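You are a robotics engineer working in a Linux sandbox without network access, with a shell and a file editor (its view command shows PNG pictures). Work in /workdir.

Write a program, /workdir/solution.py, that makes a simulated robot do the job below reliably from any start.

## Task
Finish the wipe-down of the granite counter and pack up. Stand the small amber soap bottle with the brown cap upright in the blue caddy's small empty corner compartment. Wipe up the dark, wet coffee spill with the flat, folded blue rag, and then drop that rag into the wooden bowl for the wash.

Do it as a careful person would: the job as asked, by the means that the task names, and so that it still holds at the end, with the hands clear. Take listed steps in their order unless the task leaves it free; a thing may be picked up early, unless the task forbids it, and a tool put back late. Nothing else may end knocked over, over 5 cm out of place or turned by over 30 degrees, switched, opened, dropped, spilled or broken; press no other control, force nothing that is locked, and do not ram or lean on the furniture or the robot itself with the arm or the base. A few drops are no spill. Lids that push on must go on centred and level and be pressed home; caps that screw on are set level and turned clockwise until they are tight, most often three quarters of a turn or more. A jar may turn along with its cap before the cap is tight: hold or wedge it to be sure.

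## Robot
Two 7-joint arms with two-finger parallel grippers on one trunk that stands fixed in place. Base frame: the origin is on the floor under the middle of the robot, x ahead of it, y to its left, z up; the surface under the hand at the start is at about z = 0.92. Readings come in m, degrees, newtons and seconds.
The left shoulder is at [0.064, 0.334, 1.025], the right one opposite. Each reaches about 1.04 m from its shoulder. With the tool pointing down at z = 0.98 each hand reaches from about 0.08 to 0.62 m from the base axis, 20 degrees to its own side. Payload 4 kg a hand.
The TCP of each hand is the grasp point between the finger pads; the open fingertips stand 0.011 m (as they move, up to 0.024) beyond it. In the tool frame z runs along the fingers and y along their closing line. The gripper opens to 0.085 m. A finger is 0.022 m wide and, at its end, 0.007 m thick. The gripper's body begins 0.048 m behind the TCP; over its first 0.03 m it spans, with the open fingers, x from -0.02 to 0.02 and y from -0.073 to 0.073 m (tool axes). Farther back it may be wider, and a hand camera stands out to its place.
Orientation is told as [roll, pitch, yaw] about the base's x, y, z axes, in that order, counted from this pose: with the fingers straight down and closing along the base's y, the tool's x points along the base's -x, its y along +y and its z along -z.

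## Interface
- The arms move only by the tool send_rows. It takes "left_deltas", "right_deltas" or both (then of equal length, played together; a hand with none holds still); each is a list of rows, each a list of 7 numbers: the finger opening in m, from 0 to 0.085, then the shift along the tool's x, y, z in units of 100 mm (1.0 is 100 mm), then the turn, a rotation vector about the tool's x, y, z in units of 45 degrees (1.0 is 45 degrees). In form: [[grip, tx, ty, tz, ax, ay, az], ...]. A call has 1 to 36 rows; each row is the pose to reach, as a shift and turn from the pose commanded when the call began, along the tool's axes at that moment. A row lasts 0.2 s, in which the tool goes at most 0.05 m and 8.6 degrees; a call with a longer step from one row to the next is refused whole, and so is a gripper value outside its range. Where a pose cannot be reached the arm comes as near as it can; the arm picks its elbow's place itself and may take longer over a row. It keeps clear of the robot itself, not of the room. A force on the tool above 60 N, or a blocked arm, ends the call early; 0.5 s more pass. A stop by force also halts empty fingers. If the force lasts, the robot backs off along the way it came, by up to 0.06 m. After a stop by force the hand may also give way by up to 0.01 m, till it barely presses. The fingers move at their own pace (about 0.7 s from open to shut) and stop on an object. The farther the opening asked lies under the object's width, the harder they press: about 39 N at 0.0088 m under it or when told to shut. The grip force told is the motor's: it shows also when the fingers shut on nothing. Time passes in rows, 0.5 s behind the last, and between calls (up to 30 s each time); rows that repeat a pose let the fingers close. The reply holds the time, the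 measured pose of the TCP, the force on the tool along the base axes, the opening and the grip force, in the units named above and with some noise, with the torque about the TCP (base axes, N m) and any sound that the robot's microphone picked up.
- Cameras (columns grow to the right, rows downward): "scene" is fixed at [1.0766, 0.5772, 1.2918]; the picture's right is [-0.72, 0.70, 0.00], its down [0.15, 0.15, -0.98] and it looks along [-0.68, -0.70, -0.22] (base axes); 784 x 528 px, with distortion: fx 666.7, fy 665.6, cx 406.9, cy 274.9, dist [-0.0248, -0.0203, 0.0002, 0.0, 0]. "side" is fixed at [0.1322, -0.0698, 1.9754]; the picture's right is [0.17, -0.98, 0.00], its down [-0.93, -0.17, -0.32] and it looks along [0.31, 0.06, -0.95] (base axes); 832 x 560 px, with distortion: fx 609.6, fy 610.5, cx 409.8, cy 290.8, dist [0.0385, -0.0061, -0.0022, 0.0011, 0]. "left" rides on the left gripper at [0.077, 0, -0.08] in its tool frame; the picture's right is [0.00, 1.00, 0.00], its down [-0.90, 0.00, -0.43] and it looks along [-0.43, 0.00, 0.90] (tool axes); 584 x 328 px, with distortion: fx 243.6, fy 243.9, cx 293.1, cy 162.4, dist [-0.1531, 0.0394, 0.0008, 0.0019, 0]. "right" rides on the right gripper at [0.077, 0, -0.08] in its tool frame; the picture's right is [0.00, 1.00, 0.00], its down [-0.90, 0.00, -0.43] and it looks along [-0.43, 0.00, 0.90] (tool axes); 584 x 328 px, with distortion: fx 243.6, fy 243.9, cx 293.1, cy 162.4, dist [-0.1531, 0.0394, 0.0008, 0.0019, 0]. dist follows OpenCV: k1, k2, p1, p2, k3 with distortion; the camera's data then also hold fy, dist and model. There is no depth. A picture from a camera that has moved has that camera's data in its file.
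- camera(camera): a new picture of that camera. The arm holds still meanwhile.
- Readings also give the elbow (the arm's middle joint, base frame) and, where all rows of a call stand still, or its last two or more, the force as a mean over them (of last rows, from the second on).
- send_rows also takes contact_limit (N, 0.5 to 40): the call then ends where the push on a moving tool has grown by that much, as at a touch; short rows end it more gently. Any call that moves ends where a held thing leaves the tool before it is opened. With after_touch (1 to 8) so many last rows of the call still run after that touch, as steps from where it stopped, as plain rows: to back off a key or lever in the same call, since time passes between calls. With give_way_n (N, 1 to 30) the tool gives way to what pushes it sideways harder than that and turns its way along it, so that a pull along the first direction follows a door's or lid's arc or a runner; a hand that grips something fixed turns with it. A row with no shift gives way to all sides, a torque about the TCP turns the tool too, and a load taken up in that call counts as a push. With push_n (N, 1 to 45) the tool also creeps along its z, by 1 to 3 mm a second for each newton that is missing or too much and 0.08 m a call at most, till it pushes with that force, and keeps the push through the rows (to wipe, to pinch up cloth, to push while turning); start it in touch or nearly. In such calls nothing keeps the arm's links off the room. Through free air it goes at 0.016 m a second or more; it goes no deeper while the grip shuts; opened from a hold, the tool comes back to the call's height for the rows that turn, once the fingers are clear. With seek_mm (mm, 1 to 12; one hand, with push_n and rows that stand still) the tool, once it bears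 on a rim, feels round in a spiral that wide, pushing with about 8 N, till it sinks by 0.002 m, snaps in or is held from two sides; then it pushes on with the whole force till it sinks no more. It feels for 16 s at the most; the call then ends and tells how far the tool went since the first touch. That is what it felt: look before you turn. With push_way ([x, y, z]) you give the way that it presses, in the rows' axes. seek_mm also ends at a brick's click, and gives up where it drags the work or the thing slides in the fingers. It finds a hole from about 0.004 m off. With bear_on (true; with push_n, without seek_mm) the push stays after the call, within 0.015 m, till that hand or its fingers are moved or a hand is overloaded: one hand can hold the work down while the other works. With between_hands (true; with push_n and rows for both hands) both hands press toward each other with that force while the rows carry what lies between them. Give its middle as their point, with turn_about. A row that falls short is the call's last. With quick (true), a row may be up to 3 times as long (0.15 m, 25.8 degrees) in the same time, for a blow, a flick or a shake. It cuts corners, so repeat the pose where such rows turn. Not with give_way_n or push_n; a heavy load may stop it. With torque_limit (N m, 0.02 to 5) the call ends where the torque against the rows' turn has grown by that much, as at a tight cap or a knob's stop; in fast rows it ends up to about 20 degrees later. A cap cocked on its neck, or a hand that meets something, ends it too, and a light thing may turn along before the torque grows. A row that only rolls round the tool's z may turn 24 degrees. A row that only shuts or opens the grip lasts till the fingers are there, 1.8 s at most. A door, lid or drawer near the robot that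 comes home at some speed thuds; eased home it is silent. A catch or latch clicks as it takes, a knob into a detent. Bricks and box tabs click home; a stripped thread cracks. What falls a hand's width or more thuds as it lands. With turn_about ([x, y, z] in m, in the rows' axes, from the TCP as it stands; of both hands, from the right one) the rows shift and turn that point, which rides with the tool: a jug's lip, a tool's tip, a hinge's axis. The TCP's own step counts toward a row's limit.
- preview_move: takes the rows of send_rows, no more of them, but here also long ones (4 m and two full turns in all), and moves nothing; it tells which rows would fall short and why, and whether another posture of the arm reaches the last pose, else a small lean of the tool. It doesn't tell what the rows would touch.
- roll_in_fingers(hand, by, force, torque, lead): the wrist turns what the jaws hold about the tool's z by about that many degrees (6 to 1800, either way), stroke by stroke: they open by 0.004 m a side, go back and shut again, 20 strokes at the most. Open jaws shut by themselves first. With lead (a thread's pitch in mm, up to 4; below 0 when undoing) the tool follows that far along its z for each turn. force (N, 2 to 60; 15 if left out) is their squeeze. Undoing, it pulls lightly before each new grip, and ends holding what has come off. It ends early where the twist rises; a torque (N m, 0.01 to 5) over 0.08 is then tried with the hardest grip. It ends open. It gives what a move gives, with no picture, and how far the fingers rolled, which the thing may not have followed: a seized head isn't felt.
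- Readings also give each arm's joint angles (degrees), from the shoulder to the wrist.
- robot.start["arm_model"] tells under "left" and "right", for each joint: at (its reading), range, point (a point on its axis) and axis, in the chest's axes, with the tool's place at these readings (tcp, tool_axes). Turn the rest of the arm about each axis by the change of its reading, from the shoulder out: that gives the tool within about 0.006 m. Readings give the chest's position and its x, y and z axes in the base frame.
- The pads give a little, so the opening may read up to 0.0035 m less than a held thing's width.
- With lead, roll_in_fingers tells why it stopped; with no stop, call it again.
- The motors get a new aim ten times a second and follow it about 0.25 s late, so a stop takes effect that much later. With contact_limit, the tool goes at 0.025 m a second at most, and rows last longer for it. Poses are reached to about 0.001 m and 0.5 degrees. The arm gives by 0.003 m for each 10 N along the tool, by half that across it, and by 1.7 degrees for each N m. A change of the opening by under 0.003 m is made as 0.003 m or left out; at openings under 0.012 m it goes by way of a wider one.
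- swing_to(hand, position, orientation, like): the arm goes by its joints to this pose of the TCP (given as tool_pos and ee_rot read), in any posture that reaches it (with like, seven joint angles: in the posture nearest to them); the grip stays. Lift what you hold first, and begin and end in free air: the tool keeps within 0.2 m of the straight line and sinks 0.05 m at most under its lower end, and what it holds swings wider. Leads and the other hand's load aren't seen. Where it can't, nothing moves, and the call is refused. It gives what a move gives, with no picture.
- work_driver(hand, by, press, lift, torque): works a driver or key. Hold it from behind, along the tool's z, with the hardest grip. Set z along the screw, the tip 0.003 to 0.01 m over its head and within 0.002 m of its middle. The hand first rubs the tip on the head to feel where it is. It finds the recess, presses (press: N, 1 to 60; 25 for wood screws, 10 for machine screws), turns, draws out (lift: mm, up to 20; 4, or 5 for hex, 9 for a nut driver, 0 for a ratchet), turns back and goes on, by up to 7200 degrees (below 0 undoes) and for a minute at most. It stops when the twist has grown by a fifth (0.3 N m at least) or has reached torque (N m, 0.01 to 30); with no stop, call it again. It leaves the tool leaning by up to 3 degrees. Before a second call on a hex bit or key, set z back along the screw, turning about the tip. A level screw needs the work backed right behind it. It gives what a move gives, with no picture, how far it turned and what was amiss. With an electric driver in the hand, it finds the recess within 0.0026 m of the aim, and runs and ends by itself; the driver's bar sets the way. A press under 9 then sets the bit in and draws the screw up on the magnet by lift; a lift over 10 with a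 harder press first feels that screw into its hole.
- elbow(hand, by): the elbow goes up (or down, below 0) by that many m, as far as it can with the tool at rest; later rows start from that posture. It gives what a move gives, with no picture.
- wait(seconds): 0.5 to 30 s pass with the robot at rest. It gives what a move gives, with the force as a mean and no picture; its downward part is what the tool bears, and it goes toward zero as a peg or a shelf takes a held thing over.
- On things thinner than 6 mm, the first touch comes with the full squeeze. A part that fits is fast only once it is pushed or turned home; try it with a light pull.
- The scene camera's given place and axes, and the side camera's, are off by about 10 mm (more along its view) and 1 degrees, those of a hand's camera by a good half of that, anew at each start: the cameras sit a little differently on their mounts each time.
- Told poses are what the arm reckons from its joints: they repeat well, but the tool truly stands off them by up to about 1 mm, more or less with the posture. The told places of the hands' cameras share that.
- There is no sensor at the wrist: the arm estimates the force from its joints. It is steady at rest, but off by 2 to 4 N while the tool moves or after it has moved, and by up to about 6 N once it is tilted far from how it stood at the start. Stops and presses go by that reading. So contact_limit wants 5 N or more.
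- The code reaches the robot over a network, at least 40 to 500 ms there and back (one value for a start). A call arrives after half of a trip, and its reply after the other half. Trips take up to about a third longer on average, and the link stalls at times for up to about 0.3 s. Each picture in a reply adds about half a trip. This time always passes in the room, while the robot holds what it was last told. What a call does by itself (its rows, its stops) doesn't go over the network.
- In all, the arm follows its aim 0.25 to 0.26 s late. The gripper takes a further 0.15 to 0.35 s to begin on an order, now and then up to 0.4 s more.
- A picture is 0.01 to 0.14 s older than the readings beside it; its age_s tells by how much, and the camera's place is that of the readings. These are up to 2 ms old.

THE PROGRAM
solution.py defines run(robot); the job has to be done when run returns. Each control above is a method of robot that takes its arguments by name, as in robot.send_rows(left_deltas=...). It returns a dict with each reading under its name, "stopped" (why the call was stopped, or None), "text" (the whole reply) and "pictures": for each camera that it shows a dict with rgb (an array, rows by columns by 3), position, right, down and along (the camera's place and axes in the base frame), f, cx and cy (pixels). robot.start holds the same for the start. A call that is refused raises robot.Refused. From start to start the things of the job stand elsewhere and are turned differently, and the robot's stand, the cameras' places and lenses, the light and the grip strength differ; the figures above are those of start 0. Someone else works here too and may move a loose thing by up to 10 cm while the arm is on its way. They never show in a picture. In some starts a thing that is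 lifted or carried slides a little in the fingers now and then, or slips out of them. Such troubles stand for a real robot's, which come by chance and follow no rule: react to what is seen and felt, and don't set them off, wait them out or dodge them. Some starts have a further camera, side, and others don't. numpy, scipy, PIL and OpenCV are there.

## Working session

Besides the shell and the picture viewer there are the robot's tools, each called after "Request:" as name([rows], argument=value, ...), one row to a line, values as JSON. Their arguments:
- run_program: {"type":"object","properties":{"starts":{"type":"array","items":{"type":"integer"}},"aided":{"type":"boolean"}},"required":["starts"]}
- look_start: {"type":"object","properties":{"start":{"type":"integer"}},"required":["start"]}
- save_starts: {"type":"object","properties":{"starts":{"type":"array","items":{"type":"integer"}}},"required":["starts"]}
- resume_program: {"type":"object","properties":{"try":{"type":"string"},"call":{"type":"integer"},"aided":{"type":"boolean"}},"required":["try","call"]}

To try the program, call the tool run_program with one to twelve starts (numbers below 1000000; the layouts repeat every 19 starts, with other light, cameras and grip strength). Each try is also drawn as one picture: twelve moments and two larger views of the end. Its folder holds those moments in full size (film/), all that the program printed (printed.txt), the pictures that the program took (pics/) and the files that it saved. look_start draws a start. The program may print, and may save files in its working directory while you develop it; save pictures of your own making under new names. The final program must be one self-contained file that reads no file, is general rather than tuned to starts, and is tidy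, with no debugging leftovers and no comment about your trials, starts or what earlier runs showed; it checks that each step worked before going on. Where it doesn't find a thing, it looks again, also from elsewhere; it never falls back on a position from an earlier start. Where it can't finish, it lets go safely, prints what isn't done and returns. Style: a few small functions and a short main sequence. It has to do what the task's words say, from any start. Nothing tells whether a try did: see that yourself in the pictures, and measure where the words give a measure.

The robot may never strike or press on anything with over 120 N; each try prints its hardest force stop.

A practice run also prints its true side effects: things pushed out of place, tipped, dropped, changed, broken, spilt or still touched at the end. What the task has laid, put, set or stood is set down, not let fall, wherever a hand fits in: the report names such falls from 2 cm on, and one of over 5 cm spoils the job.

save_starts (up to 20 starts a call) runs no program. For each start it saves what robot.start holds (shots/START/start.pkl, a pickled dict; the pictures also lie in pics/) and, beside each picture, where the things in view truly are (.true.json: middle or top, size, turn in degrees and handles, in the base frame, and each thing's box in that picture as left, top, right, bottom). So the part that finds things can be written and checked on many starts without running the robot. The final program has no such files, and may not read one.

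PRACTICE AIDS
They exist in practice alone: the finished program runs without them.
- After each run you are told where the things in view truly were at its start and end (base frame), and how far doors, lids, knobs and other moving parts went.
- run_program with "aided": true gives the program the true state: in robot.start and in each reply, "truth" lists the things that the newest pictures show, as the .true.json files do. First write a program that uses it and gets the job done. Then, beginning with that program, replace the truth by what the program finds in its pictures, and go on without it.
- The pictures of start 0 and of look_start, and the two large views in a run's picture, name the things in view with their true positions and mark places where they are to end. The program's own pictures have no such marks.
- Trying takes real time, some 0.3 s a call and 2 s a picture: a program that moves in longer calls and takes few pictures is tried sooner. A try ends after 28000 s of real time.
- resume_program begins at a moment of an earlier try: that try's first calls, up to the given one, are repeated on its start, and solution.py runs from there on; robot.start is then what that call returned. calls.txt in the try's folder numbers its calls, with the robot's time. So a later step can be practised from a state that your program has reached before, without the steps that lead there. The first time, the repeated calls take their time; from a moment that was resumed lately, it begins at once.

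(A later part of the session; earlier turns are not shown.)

```bash
cd /workdir; ls; wc -l sol.py; sed -n 1,330p sol.py
```

```text
out
pics
runs
shots
sol.py
solution.py
start0
tools
613 sol.py
"""Stand the soap bottle in the caddy, wipe up the coffee and drop the rag into the bowl."""
import itertools

import cv2
import numpy as np
from scipy import ndimage, optimize
from scipy.spatial.transform import Rotation

TOP = 0.92                                  # height of the counter
CELL = 0.002                                # size of a cell in a top-down map
GRID = np.stack(np.meshgrid(np.arange(0.15, 1.2, CELL), np.arange(-0.6, 0.6, CELL), indexing="ij"), -1)


def at_height(xy, z):
    xy = np.asarray(xy, float)[..., :2]
    return np.concatenate([xy, np.broadcast_to(np.asarray(z, float)[..., None], xy[..., :1].shape)], -1)


class View:
    """A picture, white-balanced on the grey granite, with its camera's geometry."""

    def __init__(self, name, picture, fix=np.zeros(6)):
        self.name, self.picture = name, picture
        self.lens = np.array([[picture["f"], 0, picture["cx"]],
                              [0, picture.get("fy", picture["f"]), picture["cy"]], [0, 0, 1.0]])
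        self.dist = np.array(picture.get("dist", np.zeros(5)), float)
        self.correct(fix)
        rgb = picture["rgb"].astype(np.float32)
        grey = (np.ptp(rgb, axis=2) < 0.25 * rgb.max(2)) & (rgb.max(2) < 220)
        self.rgb = rgb / rgb[grey].mean(0)

    def correct(self, fix):
        """Turn and shift the camera on its mount."""
        told = np.array([self.picture[key] for key in ("right", "down", "along")]).T
        self.axes = told @ Rotation.from_rotvec(fix[:3]).as_matrix()
        self.position = self.picture["position"] + told @ fix[3:]

    def project(self, points):
        local = (points - self.position) @ self.axes
        x, y = np.moveaxis(local[..., :2] / np.maximum(local[..., 2:], 1e-3), -1, 0)
        k1, k2, p1, p2 = self.dist[:4]
        r2 = x * x + y * y
        gain = np.where(r2 < 4, 1 + k1 * r2 + k2 * r2 * r2, 1) + 2 * p1 * y + 2 * p2 * x * (r2 < 4)
        return np.stack([x * gain + p2 * r2, y * gain + p1 * r2], -1) * self.lens.diagonal()[:2] + self.lens[:2, 2]

    def rays(self, pixels):
        flat = cv2.undistortPointsIter(np.reshape(pixels, (-1, 1, 2)).astype(float), self.lens, self.dist,
                                       None, None, (cv2.TERM_CRITERIA_COUNT, 20, 0))
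        return at_height(flat[:, 0], 1)

    def cast(self, rays, z):
        """Where rays, given in the camera's axes, meet the height z."""
        rays = rays @ self.axes.T
        return self.position + rays * (z - self.position[2]) / np.minimum(rays[:, 2:], -1e-3)

    def sample(self, image, points):
        """The image's values at points in the room, NaN outside the picture."""
        pixels = np.moveaxis(self.project(points)[..., ::-1], -1, 0)
        return ndimage.map_coordinates(image.astype(np.float32), pixels, order=1, cval=np.nan)


def granite_matches(maps, patch=40, reach=26):
    """Pairs of map cells that show the same patch of speckles in two top-down maps."""
    pairs = []
    for i, j in itertools.product(*(range(reach, size - patch - reach, patch) for size in GRID.shape[:2])):
        piece = maps[0][i:i + patch, j:j + patch]
        around = maps[1][i - reach:i + patch + reach, j - reach:j + patch + reach]
        if not piece.std() > 0.5 or np.isnan(around).mean() > 0.3:
            continue
        score = cv2.matchTemplate(np.nan_to_num(around), piece, cv2.TM_CCOEFF_NORMED)
        _, best, _, (v, u) = cv2.minMaxLoc(score)
        if best > 0.5 and 0 < min(u, v) and max(u, v) < 2 * reach:
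            peak = [(c - a) / (2 * (2 * b - a - c)) for a, b, c in (score[u - 1:u + 2, v], score[u, v - 1:v + 2])]
            middle = GRID[i:i + patch, j:j + patch].mean((0, 1))
            pairs.append([middle, middle + (np.array([u, v]) + peak - reach) * CELL])
    return np.reshape(pairs, (-1, 2, 2))


def speckle_map(view):
    grey = view.rgb.mean(2)
    detail = grey - cv2.GaussianBlur(grey, (0, 0), 4)
    return view.sample(detail / np.sqrt(cv2.GaussianBlur(detail ** 2, (0, 0), 6) + 0.003), at_height(GRID, TOP))


def calibrate(views):
    """Find how each camera truly sits, so that the granite's pattern lies alike in all views."""
    names = sorted({view.name for view in views})
    spread = np.tile([0.015] * 3 + [0.008] * 3, len(names))

    def misfit(x):
        for view in views:
            view.correct((x * spread).reshape(-1, 6)[names.index(view.name)])
        gaps = [(a.cast(rays_a, TOP) - b.cast(rays_b, TOP))[:, :2].ravel() for a, b, rays_a, rays_b in matches]
        return np.concatenate([0.5 * x, *[gap / 0.001 for gap in gaps]])

    x = np.zeros(len(spread))
    for reach in (26, 6):
        matches = []
        for (a, map_a), (b, map_b) in itertools.combinations([(view, speckle_map(view)) for view in views], 2):
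            points = at_height(granite_matches((map_a, map_b), reach=reach), TOP)
            if len(points) >= 3:
                matches.append((a, b, a.rays(a.project(points[:, 0])), b.rays(b.project(points[:, 1]))))
        for loss in ("soft_l1", "cauchy"):
            x = optimize.least_squares(misfit, x, loss=loss, max_nfev=40).x
    misfit(x)
    return dict(zip(names, (x * spread).reshape(-1, 6)))


# Hue, saturation and brightness (granite is 1) of the things, each from low to high.
COLOURS = {
    "caddy": ((195, 0.58, 0.3), (222, 1.0, 9)),
    "rag": ((206, 0.30, 1.0), (224, 0.56, 9)),
    "tan": ((23, 0.30, 0.75), (37, 0.60, 9)),
    "coffee": ((15, 0.55, 0.2), (42, 1.0, 0.95)),
    "red": ((0, 0.42, 0.6), (17, 1.0, 9)),
    "white": ((0, 0, 1.55), (360, 0.18, 2.5)),
    "black": ((0, 0, 0), (360, 1.0, 0.45)),
}


def mask(view, colour):
    hsv = cv2.cvtColor(cv2.GaussianBlur(view.rgb, (0, 0), 0.8), cv2.COLOR_RGB2HSV)
    return cv2.inRange(hsv, *COLOURS[colour]) / np.float32(255)


def votes(views, colour, z, cells=GRID):
    """For each cell of a top-down map, how many views show the colour there at the height z."""
    return sum(np.nan_to_num(view.sample(mask(view, colour), at_height(cells, z))) for view in views)


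def blobs(views, colour, z, radius):
    """Top-down map of how many views show a round patch of the colour and size at the height z."""
    seen = votes(views, colour, z)
    narrow, wide = (cv2.GaussianBlur(seen, (0, 0), k * radius / CELL) for k in (0.6, 1.2))
    return (narrow - wide) / 0.46


def peak(score, near=(0, 0), within=np.inf):
    score = np.where(np.linalg.norm(GRID - near[:2], axis=-1) < within, np.maximum(score, 0), 0)
    labels = ndimage.label(score >= 0.9 * score.max())[0]
    return GRID[labels == labels.flat[score.argmax()]].mean(0), score.max()


def place(pose, points):
    """Points of a thing's own plan, for the thing at pose (x, y, yaw)."""
    c, s = np.cos(pose[2]), np.sin(pose[2])
    return np.asarray(pose[:2]) + np.asarray(points) @ [[c, s], [-s, c]]


RIM = np.array([0.123, 0.1075])             # half the caddy's length and width
RIM_Z = TOP + 0.096
WELL = np.array([0.082, 0.053])             # the small compartment in the caddy's plan
CAP_Z = TOP + 0.138                         # middle of the standing bottle's cap
GRIP_Z = TOP + 0.134


def fit_rim(views, pose):
    """Refine the caddy's pose on the outer edge of its rim; also tells how well that fits."""
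    along = np.linspace(-0.82, 0.82, 30)[:, None]
    normals = np.repeat([[1, 0], [0, 1], [-1, 0], [0, -1]], len(along), 0)
    edge = (normals + np.tile(along, (4, 1)) * normals[:, ::-1]) * RIM
    blues = [np.clip(cv2.GaussianBlur(view.rgb[..., 2] - view.rgb[..., 0], (0, 0), 1), 0, 1.6) for view in views]

    def misfit(step, width):
        points = at_height(place(pose + step * [1, 1, 8], [edge - width * normals, edge + width * normals]), RIM_Z)
        return sum(np.nansum(np.minimum(np.diff(view.sample(blue, points), axis=0), 0))
                   for view, blue in zip(views, blues))

    step = np.zeros(3)
    for width in (0.008, 0.0025):
        options = {"initial_simplex": step + width * np.eye(4, 3), "xatol": 1e-4, "fatol": 0.1}
        fit = optimize.minimize(misfit, step, (width,), "Nelder-Mead", options=options)
        step = fit.x
    return pose + step * [1, 1, 8], -fit.fun / len(edge)


def find_caddy(views):
    """Pose of the caddy: a blue rim, blue all over on the well's side, bottles on the other."""
    seen = votes(views, "caddy", RIM_Z, GRID[::2, ::2])
    cells = np.stack(np.mgrid[-45:46, -45:46], -1) * 2 * CELL
    guesses = []
    for yaw in np.radians(np.arange(0, 360, 5)):
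        own = place((0, 0, -yaw), cells)
        edge = (abs(own) - RIM).max(-1)
        rim, blue = abs(edge + 0.005) < 0.005, (edge < 0) & (own[..., 1] > 0)
        rest = ~rim & ~blue & (edge < 0.03)
        score = cv2.filter2D(seen, -1, rim / rim.sum() + blue / blue.sum() - 2 * rest / rest.sum(),
                             borderType=cv2.BORDER_CONSTANT)
        guesses.append((score.max(), *GRID[::2, ::2].reshape(-1, 2)[score.argmax()], yaw))
    pose, fit = fit_rim(views, np.array(max(guesses)[1:]))
    log("caddy", pose, max(guesses)[0], fit)
    return pose if fit > 0.6 else None


def find_spray(views):
    """Pose of the spray bottle that stands free: red label, white shoulder, black head."""
    label, count = peak(blobs(views, "red", TOP + 0.075, 0.035))
    if count < 0.25:
        return None
    xy, _ = peak(blobs(views, "white", TOP + 0.115, 0.03) + 2 * blobs(views, "black", TOP + 0.18, 0.018), label, 0.06)
    yaws = np.radians(np.arange(0, 360, 10))
    nozzles = np.array([place((*xy, yaw), np.linspace([0.02, 0], [0.045, 0], 8)) for yaw in yaws])
    return np.array([*xy, yaws[votes(views, "black", TOP + 0.212, nozzles).sum(1).argmax()]])


# Colour, height and radius by which a thing is found.
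MARKS = {"bottle": ("tan", CAP_Z, 0.017), "bowl": ("tan", TOP + 0.035, 0.095),
         "rag": ("rag", TOP + 0.02, 0.06), "spill": ("coffee", TOP, 0.03)}


def find(views, thing, least=1.2, **where):
    xy, count = peak(blobs(views, *MARKS[thing]), **where)
    log("find", thing, xy, count)
    return xy if count > least else None


def coffee_left(views, spill):
    """The places round the spill's middle that show coffee."""
    near = np.linalg.norm(GRID - spill, axis=-1) < 0.09
    return GRID[near & (cv2.blur(votes(views, "coffee", TOP), (3, 3)) > 0.6)]


# Upright blocks round things, in their own plan: x, y, half length, half width, rounding, bottom, top.
BLOCKS = {
    "caddy": [(0, 0, 0.108, 0.093, 0.015, 0, 0.10), (0, 0, 0.045, 0, 0.009, 0, 0.165),
              (-0.038, 0.025, 0.06, 0.013, 0, 0, 0.137), (-0.04, 0.065, 0.055, 0.015, 0.02, 0, 0.122),
              (-0.035, -0.055, 0.05, 0.003, 0.04, 0, 0.29), (0.095, -0.055, 0.025, 0, 0.025, 0, 0.266)],
    "spray": [(0, 0, 0, 0, 0.032, 0, 0.11), (0, 0, 0, 0, 0.02, 0, 0.224), (0.012, 0, 0.025, 0, 0.011, 0.16, 0.224)],
    "bottle": [(0, 0, 0, 0, 0.027, 0, 0.155)],
    "bowl": [(0, 0, 0, 0, 0.096, 0, 0.053)],
    "rag": [(0, 0, 0, 0, 0.07, 0, 0.015)],
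    "room": [(0.7, 0, 0.6, 1, 0, -1, -0.012), (0.7, 0.8, 0.6, 0.3, 0, 0, 0.16), (0.7, -0.8, 0.6, 0.3, 0, 0, 0.16),
             (0.7, 0.9, 0.6, 0.28, 0, 0, 0.45), (0.7, -0.9, 0.6, 0.28, 0, 0, 0.45), (0, 0, 0, 0, 0.05, 0, 1)],
    "parked arm": [(0.25, 0, 0.08, 0, 0.08, 0.39, 0.75), (0.03, 0, 0.02, 0.08, 0.07, 0, 0.7)],
}
# Balls round the hand in tool axes, and round what hangs from it in base axes: x, y, z, radius.
HAND = np.array([(x, side * y, z, r) for side in (1, -1) for x, y, z, r in [
    (0, 0.026, 0.012, 0.011), (0, 0.03, -0.01, 0.012), (0, 0.043, -0.032, 0.014), (0, 0.049, -0.053, 0.014),
    (0, 0.055, -0.075, 0.014), (0, 0.018, -0.07, 0.023), (0.06, 0.025, -0.145, 0.025)]] + [
    (0.077, 0, -0.085, 0.023), (-0.048, 0, -0.09, 0.023), (0, 0, -0.11, 0.04), (0, 0, -0.15, 0.042),
    (0, 0, -0.2, 0.046), (0, 0, -0.25, 0.055), (0, 0, -0.31, 0.062)])
LOADS = {None: np.zeros((0, 4)), "rag": np.array([(0, 0, -0.02, 0.065)]),
         "bottle": np.array([(0, 0, z, 0.03) for z in (-0.05, -0.08, -0.11)])}
DOWN = Rotation.from_euler("y", np.pi)


def gaps(points, blocks):
    """Distance from each point to the nearest block."""
    nearest = np.inf
    x, y, z = np.moveaxis(points.astype(np.float32), -1, 0)
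    for pose, (u, v, length, width, rounding, bottom, top) in blocks:
        c, s = float(np.cos(pose[2])), float(np.sin(pose[2]))
        dx, dy = x - float(pose[0]), y - float(pose[1])
        a, b = abs(c * dx + s * dy - u) - length, abs(c * dy - s * dx - v) - width
        side = np.hypot(a.clip(0), b.clip(0)) + np.maximum(a, b).clip(None, 0) - rounding
        rise = np.maximum(TOP + bottom - z, z - TOP - top)
        nearest = np.minimum(nearest, np.hypot(side.clip(0), rise.clip(0)) + np.maximum(side, rise).clip(None, 0))
    return nearest


def rotation(pose):
    """The tool's axes at a pose (x, y, z, heading, lean from straight down), the camera uppermost."""
    angles = np.stack([pose[..., 3], -pose[..., 4], np.full(pose.shape[:-1], 180.0)], -1)
    return Rotation.from_euler("ZYZ", angles, degrees=True) * DOWN


def shifted(pose, back=0.0, up=0.0):
    """The pose drawn back along the fingers and raised."""
    moved = np.array(pose, float)
    moved[..., :3] += np.array([0, 0, up]) - back * rotation(moved).apply([0, 0, 1])
    return moved


def steps(start, end, stride):
    """Evenly spaced poses after start up to end."""
    way = end - start
    size = max(np.linalg.norm(way[..., :3], axis=-1).max() / stride, np.linalg.norm(way[..., 3:], axis=-1).max() / 7)
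    return np.linspace(start, end, int(size) + 2)[1:]


class Retry(Exception):
    """A step did not go as planned and has to begin again from a fresh look."""


class Arm:
    """One arm: its kinematics, the planning of its ways and its moves."""

    def __init__(self, robot, name):
        self.robot, self.name, self.reading = robot, name, robot.start
        self.side = 1 if name == "left" else -1
        self.home = np.array([0.36, 0.42 * self.side, TOP + 0.42, -10 * self.side, 42])
        self.grip, self.load = 0.085, None
        model, chest = robot.start["arm_model"][name], np.array(robot.start["chest axes"])
        self.zero, self.limits = np.radians(model["at"]), np.radians(model["range"]).T
        self.joints = np.vstack([model["point"], model["tcp"]]) @ chest + robot.start["chest position"]
        self.hinges = np.array(model["axis"]) @ chest
        self.tool = Rotation.from_matrix((np.array(model["tool_axes"]) @ chest).T)

    def read(self, key):
        return np.array(self.reading[f"{self.name}_{key}"])

    def axes(self):
        return Rotation.from_euler("xyz", self.read("ee_rot"), degrees=True) * DOWN

    def pose(self):
        _, across, along = self.axes().as_matrix().T
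        heading = np.arctan2(across[0], -across[1])
        lean = np.arctan2(along[:2] @ [np.cos(heading), np.sin(heading)], -along[2])
        return np.array([*self.read("tool_pos"), *np.degrees([heading, lean])])

    def forward(self, angles):
        """Places of the joints and the TCP, the joints' axes and the tool's, for many postures."""
        turn, points, hinges = Rotation.identity(len(angles)), [np.tile(self.joints[0], (len(angles), 1))], []
        for hinge, link, angle in zip(self.hinges, np.diff(self.joints, axis=0), (angles - self.zero).T):
            hinges.append(turn.apply(hinge))
            turn = turn * Rotation.from_rotvec(angle[:, None] * hinge)
            points.append(points[-1] + turn.apply(link))
        return np.stack(points, 1), np.stack(hinges, 1), turn * self.tool

    def rehearse(self, ways, blocks, unchecked=0):
        """Follow many ways in thought, as the arm would. Tells each one's cost and its least clearance."""
        angles = np.tile(np.radians(self.read("joint angles")), (len(ways), 1))
        points, hinges, tool = self.forward(angles)
        ends = np.concatenate([np.tile(self.pose(), (len(ways), 1, 1)), ways], 1).swapaxes(0, 1)
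        load = LOADS[self.load]
        radii = np.r_[HAND[:, 3], load[:, 3], [0.055] * 8]
        cost, balls = 0, []
        for leg, (start, end) in enumerate(zip(ends, ends[1:])):
            for goal in [*steps(start, end, 0.025), end]:
                miss = np.c_[goal[:, :3] - points[:, 7], 0.3 * (rotation(goal) * tool.inv()).as_rotvec()]
```

```bash
cd /workdir; sed -n 330,800p sol.py
```

```text
                miss = np.c_[goal[:, :3] - points[:, 7], 0.3 * (rotation(goal) * tool.inv()).as_rotvec()]
                rates = np.concatenate([np.cross(hinges, points[:, 7:] - points[:, :7]), 0.3 * hinges], 2)
                turn = (rates @ np.linalg.solve(rates.swapaxes(1, 2) @ rates + 1e-4 * np.eye(6), miss[..., None]))[..., 0]
                angles = np.clip(angles + turn, *self.limits)
                points, hinges, tool = self.forward(angles)
                room = np.minimum(angles - self.limits[0] - [0, 0, 0, 0.15, 0, 0, 0], self.limits[1] - angles)
                cost = cost + 0.03 * (turn ** 2).sum(1) + 0.1 * np.exp(-room / 0.05).sum(1)
                if leg >= unchecked:
                    tcp, shoulder, elbow, wrist = (points[:, [k]] for k in (7, 1, 3, 5))
                    part = np.linspace(0.25, 1, 4)[:, None]
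                    balls.append(np.concatenate([tcp + HAND[:, :3] @ tool.as_matrix().swapaxes(1, 2), tcp + load[:, :3],
                                                 shoulder + part * (elbow - shoulder), wrist + 0.8 * part * (elbow - wrist)], 1))
            cost = cost + 1000 * np.linalg.norm(miss, axis=1).clip(0.003) - 3
        clear = gaps(np.array(balls), blocks) - radii
        return cost + np.exp(-clear.clip(-0.05) / 0.012).max(2).mean(0) + np.exp(-clear.clip(-0.05) / 0.012).max(0).sum(1) / 4, clear.min((0, 2))

    def choose(self, sites, leans):
        """One lean, and a heading at each site, that suit best. A site is (point, moves made there, blocks)."""
        headings = np.arange(-120, 121, 6)
        grid = np.array(list(itertools.product(leans, headings)), float)[:, ::-1]
        costs = []
        for point, moves, blocks in sites:
            poses = np.c_[np.tile(point, (len(grid), 1)), grid]
            cost, _ = self.rehearse(np.stack([shifted(poses, *move) for move in moves], 1), blocks, unchecked=1)
            costs.append(cost.reshape(len(leans), -1))
        total = np.min(costs, 2).sum(0) + 0.004 * np.array(leans)
        best = total.argmin()
        return total[best], [np.array([*site[0], headings[cost[best].argmin()], leans[best]]) for site, cost in zip(sites, costs)]

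    def route(self, goal, blocks):
        """Two poses on the way to the goal that keep it clear of the blocks."""
        start, chance = self.pose(), np.random.default_rng(0)
        middle = np.linspace(start, goal, 4)[1:3]
        spread = np.tile([0.12, 0.12, 0.1, 25, 0 if self.load else 15], (2, 1))
        best = middle
        for _ in range(7):
            vias = middle + spread * chance.normal(size=(160, 2, 5))
            vias[0] = best
            ways = np.concatenate([vias, np.tile(goal, (len(vias), 1, 1))], 1)
            cost, clear = self.rehearse(ways, blocks)
            legs = np.diff(ways[..., :3], axis=1, prepend=np.tile(start[:3], (len(vias), 1, 1)))
            order = np.argsort(cost + 0.5 * np.linalg.norm(legs, axis=2).sum(1))
            best, middle, spread = vias[order[0]], vias[order[:12]].mean(0), 1.2 * vias[order[:12]].std(0)
        log("route", self.name, goal, "cost", cost[order[0]], "clear", clear[order[0]], best)
        if cost[order[0]] > 12:
            raise Retry("no clear way")
        return best

    def send(self, poses, **options):
        """Go through closely spaced poses; tells whether a stop ended that early."""
        for first in range(0, len(poses), 36):
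            part, back = np.array(poses[first:first + 36]), self.axes().inv()
            rows = np.c_[np.full(len(part), self.grip), 10 * back.apply(part[:, :3] - self.read("tool_pos")),
                         (back * rotation(part)).as_rotvec(degrees=True) / 45]
            self.reading = self.robot.send_rows(**{f"{self.name}_deltas": rows.tolist()}, **options)
            log("sent", self.name, part[-1], "->", self.pose(), "F", self.read("force"), "op", self.read("opening"), self.read("joint angles"), self.reading["stopped"], self.reading["time_s"], self.reading["text"].split("chest axes")[1].partition("\n")[2])
            if self.reading["stopped"]:
                return True
        return False

    def move(self, *poses, stride=0.035, **options):
        ends = [self.pose(), *poses]
        return self.send([pose for start, end in zip(ends, ends[1:]) for pose in steps(start, end, stride)], **options)

    def reach(self, *poses, stride=0.035):
        """Move, and make sure of having arrived with the load still in hand."""
        stopped = self.move(*poses, stride=stride)
        if self.load and not self.holds():
            raise Retry(f"the {self.load} slipped out")
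        if stopped or np.linalg.norm(self.pose()[:3] - poses[-1][:3]) > 0.008:
            raise Retry("the hand did not get where it was sent")

    def fingers(self, opening, **options):
        self.grip = opening
        self.reading = self.robot.send_rows(**{f"{self.name}_deltas": [[opening] + [0] * 6] * 5}, **options)
        log("fingers", self.read("opening"), self.read("grasp_force"), self.pose(), self.read("force"))

    def holds(self):
        return self.read("opening") > {"bottle": 0.015, "rag": 0.002}[self.load]

    def settle(self):
        """From high above the counter, swing to the home pose with the elbow up."""
        turn = (rotation(self.home) * DOWN.inv()).as_euler("xyz", degrees=True)
        self.reading = self.robot.swing_to(hand=self.name, position=self.home[:3].tolist(), orientation=turn.tolist(),
                                           like=[0, -20, 20, 80, -15, 85, 30])


class Job:
    """The robot and what it has seen of the counter."""

    def __init__(self, robot):
        self.robot, self.arms = robot, [Arm(robot, "left"), Arm(robot, "right")]
        self.fixes, self.things = {}, {}
        self.wiped = False

    def look(self, *names):
        return [View(name, keep(name, self.robot.camera(camera=name)), self.fixes.get(name, np.zeros(6)))
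                for name in names or self.robot.start["pictures"]]

    def blocks(self, arm, *without):
        poses = {**self.things, "room": (0, 0), "parked arm": (0, -arm.home[1])}
        return [((*pose, 0), block) for name, pose in poses.items() for block in BLOCKS.get(name, [])
                if name not in (*without, arm.load)]

    def travel(self, arm, goal):
        arm.reach(*arm.route(goal, self.blocks(arm)), goal, stride=0.025 if arm.load else 0.035)

    def choose(self, sites, leans):
        """The arm that suits the sites best, and its pose at each. A site is (point, moves, things touched)."""
        plans = [arm.choose([(point, moves, self.blocks(arm, *touched)) for point, moves, touched in sites], leans)
                 for arm in self.arms]
        log("plans", plans)
        (cost, poses), arm = min(zip(plans, self.arms), key=lambda pair: pair[0][0])
        if cost > 12:
            raise Retry("no clear grasp")
        return arm, poses

    def survey(self, turn=0):
        """Look over the counter with all cameras, the hands' from several places, and find the things."""
        views = self.look()
        for arm in self.arms:
            for x, heading, lean in ((0.42, -25 + turn, 35), (0.70, -10 - turn, 50)):
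                arm.move(np.array([x, 0.17 * arm.side, TOP + 0.41, heading * arm.side, lean]), stride=0.045)
                views += self.look(arm.name)
            arm.move(arm.home, stride=0.045)
        if not self.fixes:
            self.fixes = calibrate(views + [View(*item) for item in self.robot.start["pictures"].items()])
        found = {name: find(views, name) for name in MARKS}
        found.update(caddy=find_caddy(views), spray=find_spray(views))
        if found["spill"] is None:
            found["spill"] = self.things.get("spill")
        self.things = {name: pose for name, pose in found.items() if pose is not None}
        log("things", self.things)

    def need(self, *names):
        for name in names:
            if name not in self.things:
                raise Retry(f"the {name} was not found")
        return [self.things[name] for name in names]

    def confirm(self, arm, name, within):
        """Check from close by that a thing is still there, and give its exact place."""
        xy = find(self.look(arm.name), name, 0.45, near=self.things[name], within=2 * within)
        if xy is None or np.linalg.norm(xy - self.things[name]) > within:
            raise Retry(f"the {name} has moved")
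        self.things[name] = xy
        return xy

    def withdraw(self):
        """Let go of any load and bring both arms home."""
        for arm in self.arms:
            if arm.load:
                arm.load = None
                arm.fingers(0.05)
                arm.move(shifted(arm.pose(), back=0.06))
            if np.linalg.norm(arm.pose()[:3] - arm.home[:3]) > 0.02:
                self.travel(arm, arm.home)
                arm.settle()
                arm.fingers(0.085)

    def packed(self):
        bottle, caddy = self.need("bottle", "caddy")
        return np.linalg.norm(bottle - place(caddy, WELL)) < 0.025

    def binned(self):
        rag, bowl = self.need("rag", "bowl")
        return np.linalg.norm(rag - bowl) < 0.04


def pack_bottle(job):
    bottle, caddy = job.need("bottle", "caddy")
    arm, (grasp, seat) = job.choose(
        [(at_height(bottle, GRIP_Z), [(0.07, 0.05), (0.07, 0), (0, 0), (0, 0.03)], ["bottle"]),
         (at_height(place(caddy, WELL), GRIP_Z + 0.005), [(0, 0.13), (0, 0), (0.06, 0)], ["bottle"])], range(40, 86, 5))
    arm.fingers(0.05)
    job.travel(arm, shifted(grasp, 0.07, 0.05))
    grasp[:2] = job.confirm(arm, "bottle", 0.012)
    arm.reach(shifted(grasp, 0.05), stride=0.02)
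    grasp[:2] = job.confirm(arm, "bottle", 0.008)
    arm.reach(shifted(grasp, 0.04), grasp, stride=0.012)
    arm.fingers(0)
    arm.load = "bottle"
    arm.reach(shifted(grasp, up=0.03), stride=0.01)
    job.look(arm.name)
    job.travel(arm, shifted(seat, up=0.13))
    views = job.look()
    log("refit", fit_rim(views, caddy))
    arm.reach(shifted(seat, up=0.11), stride=0.01)
    arm.move(shifted(seat, up=-0.008), stride=0.01, contact_limit=7)
    if arm.pose()[2] > seat[2] + 0.02:
        raise Retry("the bottle did not go into the compartment")
    arm.load = None
    arm.fingers(0.05)
    job.things["bottle"] = seat[:2]
    arm.reach(shifted(arm.pose(), back=0.06), stride=0.015)


def clean_up(job):
    rag, spill, bowl = job.need("rag", "spill", "bowl")
    low = TOP + 0.03
    arm, (pinch, wipe, drop) = job.choose(
        [(at_height(rag, low), [(0, 0.12), (0, 0)], ["rag"]),
         (at_height(spill, low), [(0, 0.12), (0, 0), (-0.04, 0.03)], ["rag"]),
         (at_height(bowl, TOP + 0.09), [(0, 0.08), (0, 0)], ["rag"])], range(0, 66, 5))
    arm.fingers(0.06)
    job.travel(arm, shifted(pinch, 0.06, 0.08))
    pinch[:2] = job.confirm(arm, "rag", 0.025)
    arm.reach(shifted(pinch, up=0.04))
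    arm.move(shifted(pinch, up=-0.025), stride=0.005, contact_limit=8)
    down = arm.axes().inv().apply([0, 0, -1]).tolist()
    arm.fingers(0, push_n=8, push_way=down)
    arm.load = "rag"
    arm.reach(shifted(pinch, up=0.11), stride=0.02)
    job.look(arm.name, "scene")
    for attempt in range(3):
        job.travel(arm, shifted(wipe, 0.1, 0.09))
        left = coffee_left(job.look(arm.name), spill)
        log("coffee cells", len(left))
        if attempt and len(left) < 4:
            break
        arm.reach(shifted(wipe, up=0.06))
        arm.move(shifted(wipe, up=-0.02), stride=0.008, contact_limit=6)
        lanes = np.array([(-1, -1), (1, -1), (1, 0), (-1, 0), (-1, 1), (1, 1)]) * [0.04, 0.025]
        for lane in (lanes, -lanes[:, ::-1]):
            poses = np.tile(arm.pose(), (len(lane), 1))
            poses[:, :2] = wipe[:2] + lane
            arm.move(*poses, stride=0.014, push_n=8, push_way=arm.axes().inv().apply([0, 0, -1]).tolist())
        job.look(arm.name, "scene")
        arm.reach(shifted(arm.pose(), up=0.08), stride=0.02)
    job.wiped = True
    job.travel(arm, shifted(drop, up=0.08))
    job.look()
    arm.reach(drop, stride=0.02)
    arm.load = None
    arm.fingers(0.085)
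    arm.reach(shifted(drop, up=0.08), stride=0.02)


def run(robot):
    job = Job(robot)
    for arm in job.arms:
        arm.reading = robot.send_rows(**{f"{arm.name}_deltas": [[0.085, 0, 0, -0.35 * k, 0, 0, 0] for k in (1, 2)]})
        arm.settle()
    for attempt in range(7):
        try:
            job.survey()
            if not job.packed():
                pack_bottle(job)
            elif not (job.wiped and job.binned()):
                clean_up(job)
            else:
                print("Done.")
                return
        except Retry as trouble:
            print("Trouble:", trouble)
            log("TROUBLE", trouble)
        job.withdraw()


# DEBUG
import pickle
np.set_printoptions(precision=3, suppress=True, linewidth=250)
LOG, KEPT = [], []


def log(*items):
    LOG.append(" ".join(f"{i:.3f}" if isinstance(i, (float, np.floating)) else str(i).replace("\n", " ").replace("array", "") for i in items))


def keep(name, reply):
    KEPT.append((name, reply["pictures"][name], reply.get("truth")))
    log("picture", len(KEPT) - 1, name, [(t["name"], t["centre"], t.get("tilt")) for t in reply.get("truth", []) if t["name"] in ("soap bottle", "microfibre rag", "wooden bowl", "cleaning caddy")])
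    return reply["pictures"][name]


_run = run


def run(robot):
    try:
        _run(robot)
    finally:
        open("log.txt", "w").write("\n".join(LOG))
        pickle.dump((robot.start["pictures"], KEPT), open("views.pkl", "wb"))
```

```bash
cd /workdir; cp sol.py solution.py; cat tools/tp.py; cat tools/data.py; cat tools/tf.py; ls runs
```

```text
from data import *
import sol,time
class Fake:
    def __init__(s,st): s.start=pickle.load(open(f'/workdir/shots/{st%19}/start.pkl','rb'))
def setq(arm,q):
    P,_,R=arm.forward(q[None]); arm.reading={arm.name+'_joint angles':np.degrees(q),arm.name+'_tool_pos':P[0,7],arm.name+'_ee_rot':(R[0]*DOWN.inv()).as_euler('xyz',degrees=True)}
def goto(arm,*poses):
    q=np.radians(arm.read('joint angles'))[None]; ends=[arm.pose(),*poses]
    for a,b in zip(ends,ends[1:]):
        for g in [*steps(a,b,.01),b,b]:
            P,h,t=arm.forward(q); m=np.c_[g[None,:3]-P[:,7],.3*(rotation(g[None])*t.inv()).as_rotvec()]
            r=np.concatenate([np.cross(h,P[:,7:]-P[:,:7]),.3*h],2)
            q=np.clip(q+(r@np.linalg.solve(r.swapaxes(1,2)@r+1e-4*np.eye(6),m[...,None]))[...,0],*arm.limits)
    setq(arm,q[0]); return np.linalg.norm(m)
def make(st):
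    job=Job(Fake(st)); T=truth(st)
    job.things=dict(bottle=T['bottle'],bowl=T['bowl'],rag=T['rag'],spill=T['spill'],caddy=np.r_[T['caddy'],T['yaw']],spray=np.r_[T['spray'],T['nozzle']])
    for a in job.arms: setq(a,np.radians([0,-20,23.5,78.7,-14,86,32])); goto(a,a.home)
    return job
if __name__=='__main__':
  for st in map(int,sys.argv[1:]):
    job=make(st); t=time.time(); bottle,caddy,rag,spill,bowl=job.need('bottle','caddy','rag','spill','bowl'); low=.95
    for sites,leans in (([(at_height(bottle, GRIP_Z), [(0.07, 0.05), (0.07, 0), (0, 0), (0, 0.03)], ["bottle"]),
         (at_height(place(caddy, WELL), GRIP_Z + 0.005), [(0, 0.13), (0, 0), (0.06, 0)], ["bottle"])], range(40, 86, 5)),
        ([(at_height(rag, low), [(0, 0.12), (0, 0)], ["rag"]),(at_height(spill, low), [(0, 0.12), (0, 0), (-0.04, 0.03)], ["rag"]),(at_height(bowl, TOP + 0.09), [(0, 0.08), (0, 0)], ["rag"])], range(0, 66, 5))):
        o=[]
        for arm in job.arms:
            S=[(p,m,job.blocks(arm,*w)) for p,m,w in sites]; c,P=arm.choose(S,leans)
            cl=[arm.rehearse(np.array([[shifted(p,*m) for m in s[1]]]),s[2],1)[1][0] for p,s in zip(P,S)]
            o.append(f"{arm.name[0]} {c:.2f} lean {P[0][4]:.0f} az {[int(p[3]) for p in P]} cl {[int(x*1e3) for x in cl]}")
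        print(st,' | '.join(o),end='  || ')
    print('%.0fs'%(time.time()-t))
import sys,pickle,json,glob,os,numpy as np
sys.path.insert(0,'/workdir'); from sol import *
np.set_printoptions(precision=3,suppress=True,linewidth=170)
def truth(s):
    T={}
    for f in glob.glob(f'/workdir/shots/{s%19}/pics/*.true.json'):
        for t in json.load(open(f))['things']:
            if t['name'] in('soap bottle','small caddy well','wooden bowl'): T[t['name']]=t
    w=np.array(T['small caddy well']['top'][:2]); B=w[0]<.6
    tf=(lambda p:np.array([1.3-p[0],-p[1]])) if B else (lambda p:np.array([p[0],p[1]+w[1]+.213]))
    return dict(well=w,yaw=np.radians(174 if B else -6),bottle=np.array(T['soap bottle']['centre'][:2]),bowl=np.array(T['wooden bowl']['centre'][:2]),
      rag=tf([.502,-.034]),spill=tf([.355,-.009]),spray=tf([.49,-.198]),caddy=tf([.679,-.257]),tf=tf,nozzle=np.radians(-66 if B else 114))
def start_views(s):
    d=pickle.load(open(f'/workdir/shots/{s}/start.pkl','rb')); c=f'/workdir/shots/{s}/fix.pkl'
    if not os.path.exists(c): pickle.dump(calibrate([View(*p) for p in d['pictures'].items()]),open(c,'wb'))
    f=pickle.load(open(c,'rb')); return [View(n,p,f[n]) for n,p in d['pictures'].items()]
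def survey(s):
    P=pickle.load(open(f'/workdir/runs/004_start{s}/views.pkl','rb')); f=pickle.load(open(f'/workdir/runs/004_start{s}/fix.pkl','rb'))
    return [View(*p,f[p[0]]) for p in P]
from data import *
np.set_printoptions(precision=0)
for s in (0,3,7,10,13):
    T=truth(s); A=survey(s)
    for tag,V in (('all',A[4:]),('hands',[v for v in A[4:] if v.name in('left','right')])):
        r,sc=peak(blobs(V,'red',.995,.035)); o=[(r-T['spray'])*1e3,'%.1f'%sc]
        W=blobs(V,'white',1.035,.03); K=blobs(V,'black',1.10,.018)
        for m in (W,K,W+K,W+2*K): p,sc=peak(m,r,.05); o+=[(p-T['spray'])*1e3,'%.1f'%sc]
        a=np.radians(np.arange(0,360,10)); d=np.stack([np.cos(a),np.sin(a)],-1)
        v=votes(V,'black',1.132,p+d[:,None]*np.linspace(.02,.045,8)[:,None]).mean(1)
        print(s,tag,*o,np.round((np.degrees(a[v.argmax()]-T['nozzle'])+180)%360-180))
002_start1
003_start6
004_start0
004_start10
004_start13
004_start3
004_start7
```

Request:
run_program(starts=[0], aided=true)

```text
start 0: the program ran to its end; ended at 284 s after 154 calls; force stops 0; side effects: none; picture: runs/005_start0/film.png
truly, at the start (base frame, m): soap bottle middle [0.688, -0.143, 0.99], turned 82.0 degrees; small caddy well top [0.766, -0.313, 0.924], turned 174.0 degrees; microfibre rag middle [0.502, -0.134, 0.929], its own corners [[0.495, -0.07, 0.942], [0.563, -0.096, 0.935], [0.566, -0.096, 0.931], [0.493, -0.072, 0.938]], 20% lying open; wooden bowl middle [0.308, 0.146, 0.946], turned -119.0 degrees; surface spray nozzle middle [0.473, -0.261, 1.131], turned to -0.0 degrees (shut -90.0, open 0.0); surface spray trigger middle [0.478, -0.273, 1.103], turned to -0.0 degrees (shut 0.0, open 17.0); surface spray head middle [0.488, -0.293, 1.039],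 turned -66.0 degrees; surface spray bottle middle [0.49, -0.298, 1.011], turned -66.0 degrees; refill spray head middle [0.599, -0.397, 1.121], turned -176.0 degrees; refill spray bottle middle [0.594, -0.397, 1.094], turned -176.0 degrees; refill spray trigger middle [0.621, -0.395, 1.167], turned to -0.0 degrees (shut 0.0, open 17.0); refill spray nozzle middle [0.634, -0.394, 1.195], turned to -0.0 degrees (shut -90.0, open 0.0); box flap middle [0.644, -0.328, 1.056], turned to -0.0 degrees (shut 0.0, open 170.0); baking soda can middle [0.6, -0.399, 0.973], turned 170.0 degrees; degreaser spray nozzle middle [0.684, -0.375, 1.166], turned to -90.0 degrees (shut -90.0, open 0.0); eraser box middle [0.644, -0.328, 0.989], turned 174.0 degrees
truly, at the end (base frame, m): soap bottle middle [0.763, -0.307, 0.994], turned 34.0 degrees; small caddy well top [0.766, -0.313, 0.924], turned 174.0 degrees; microfibre rag middle [0.3, 0.138, 0.952], its own corners [[0.327, 0.201, 0.961], [0.343, 0.14, 0.936], [0.34, 0.145, 0.934], [0.315, 0.201, 0.964]], 12% lying open; wooden bowl middle [0.308, 0.146, 0.946], turned -119.0 degrees; surface spray nozzle middle [0.473, -0.261, 1.131], turned to -0.0 degrees (shut -90.0, open 0.0); refill spray head middle [0.599, -0.397, 1.121], turned -176.0 degrees; surface spray head middle [0.488, -0.293, 1.039], turned -66.0 degrees; surface spray trigger middle [0.478, -0.273, 1.103], turned to -0.0 degrees (shut 0.0, open 17.0); refill spray nozzle middle [0.634, -0.394, 1.195], turned to -0.0 degrees (shut -90.0, open 0.0); refill spray trigger middle [0.621, -0.395, 1.167], turned to -0.0 degrees (shut 0.0, open 17.0); refill spray bottle middle [0.594, -0.397, 1.094], turned -176.0 degrees; degreaser spray head middle [0.676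, -0.408, 1.058], turned -104.0 degrees; degreaser spray nozzle middle [0.684, -0.375, 1.166], turned to -90.0 degrees (shut -90.0, open 0.0); degreaser spray trigger middle [0.681, -0.387, 1.139], turned to -0.0 degrees (shut 0.0, open 17.0); surface spray bottle middle [0.49, -0.298, 1.011], turned -66.0 degrees; box flap middle [0.644, -0.328, 1.056], turned to -0.0 degrees (shut 0.0, open 170.0)
truly, parts that move: surface spray nozzle turns from -90 (shut) to 0 (open) degrees: -0 at the start, -0 to -0 on the way, -0 at the end; surface spray trigger turns from 0 (shut) to 17 (open) degrees: -0 at the start, -0 to -0 on the way, -0 at the end; refill spray trigger turns from 0 (shut) to 17 (open) degrees: -0 at the start, -0 to -0 on the way, -0 at the end; refill spray nozzle turns from -90 (shut) to 0 (open) degrees: -0 at the start, -0 to -0 on the way, -0 at the end; box flap turns from 0 (shut) to 170 (open) degrees: -0 at the start, -0 to -0 on the way, -0 at the end; degreaser spray nozzle turns from -90 (shut) to 0 (open) degrees: -90 at the start, -90 to -90 on the way, -90 at the end; degreaser spray trigger turns from 0 (shut) to 17 (open) degrees: -0 at the start, -0 to -0 on the way, -0 at the end; flip lid turns from 0 (shut) to 150 (open) degrees: -0 at the start, -0 to 0.1 on the way, -0 at the end
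Trouble: no clear grasp
Trouble: no clear grasp
Trouble: no clear grasp
Trouble: no clear grasp
Trouble: no clear grasp
```

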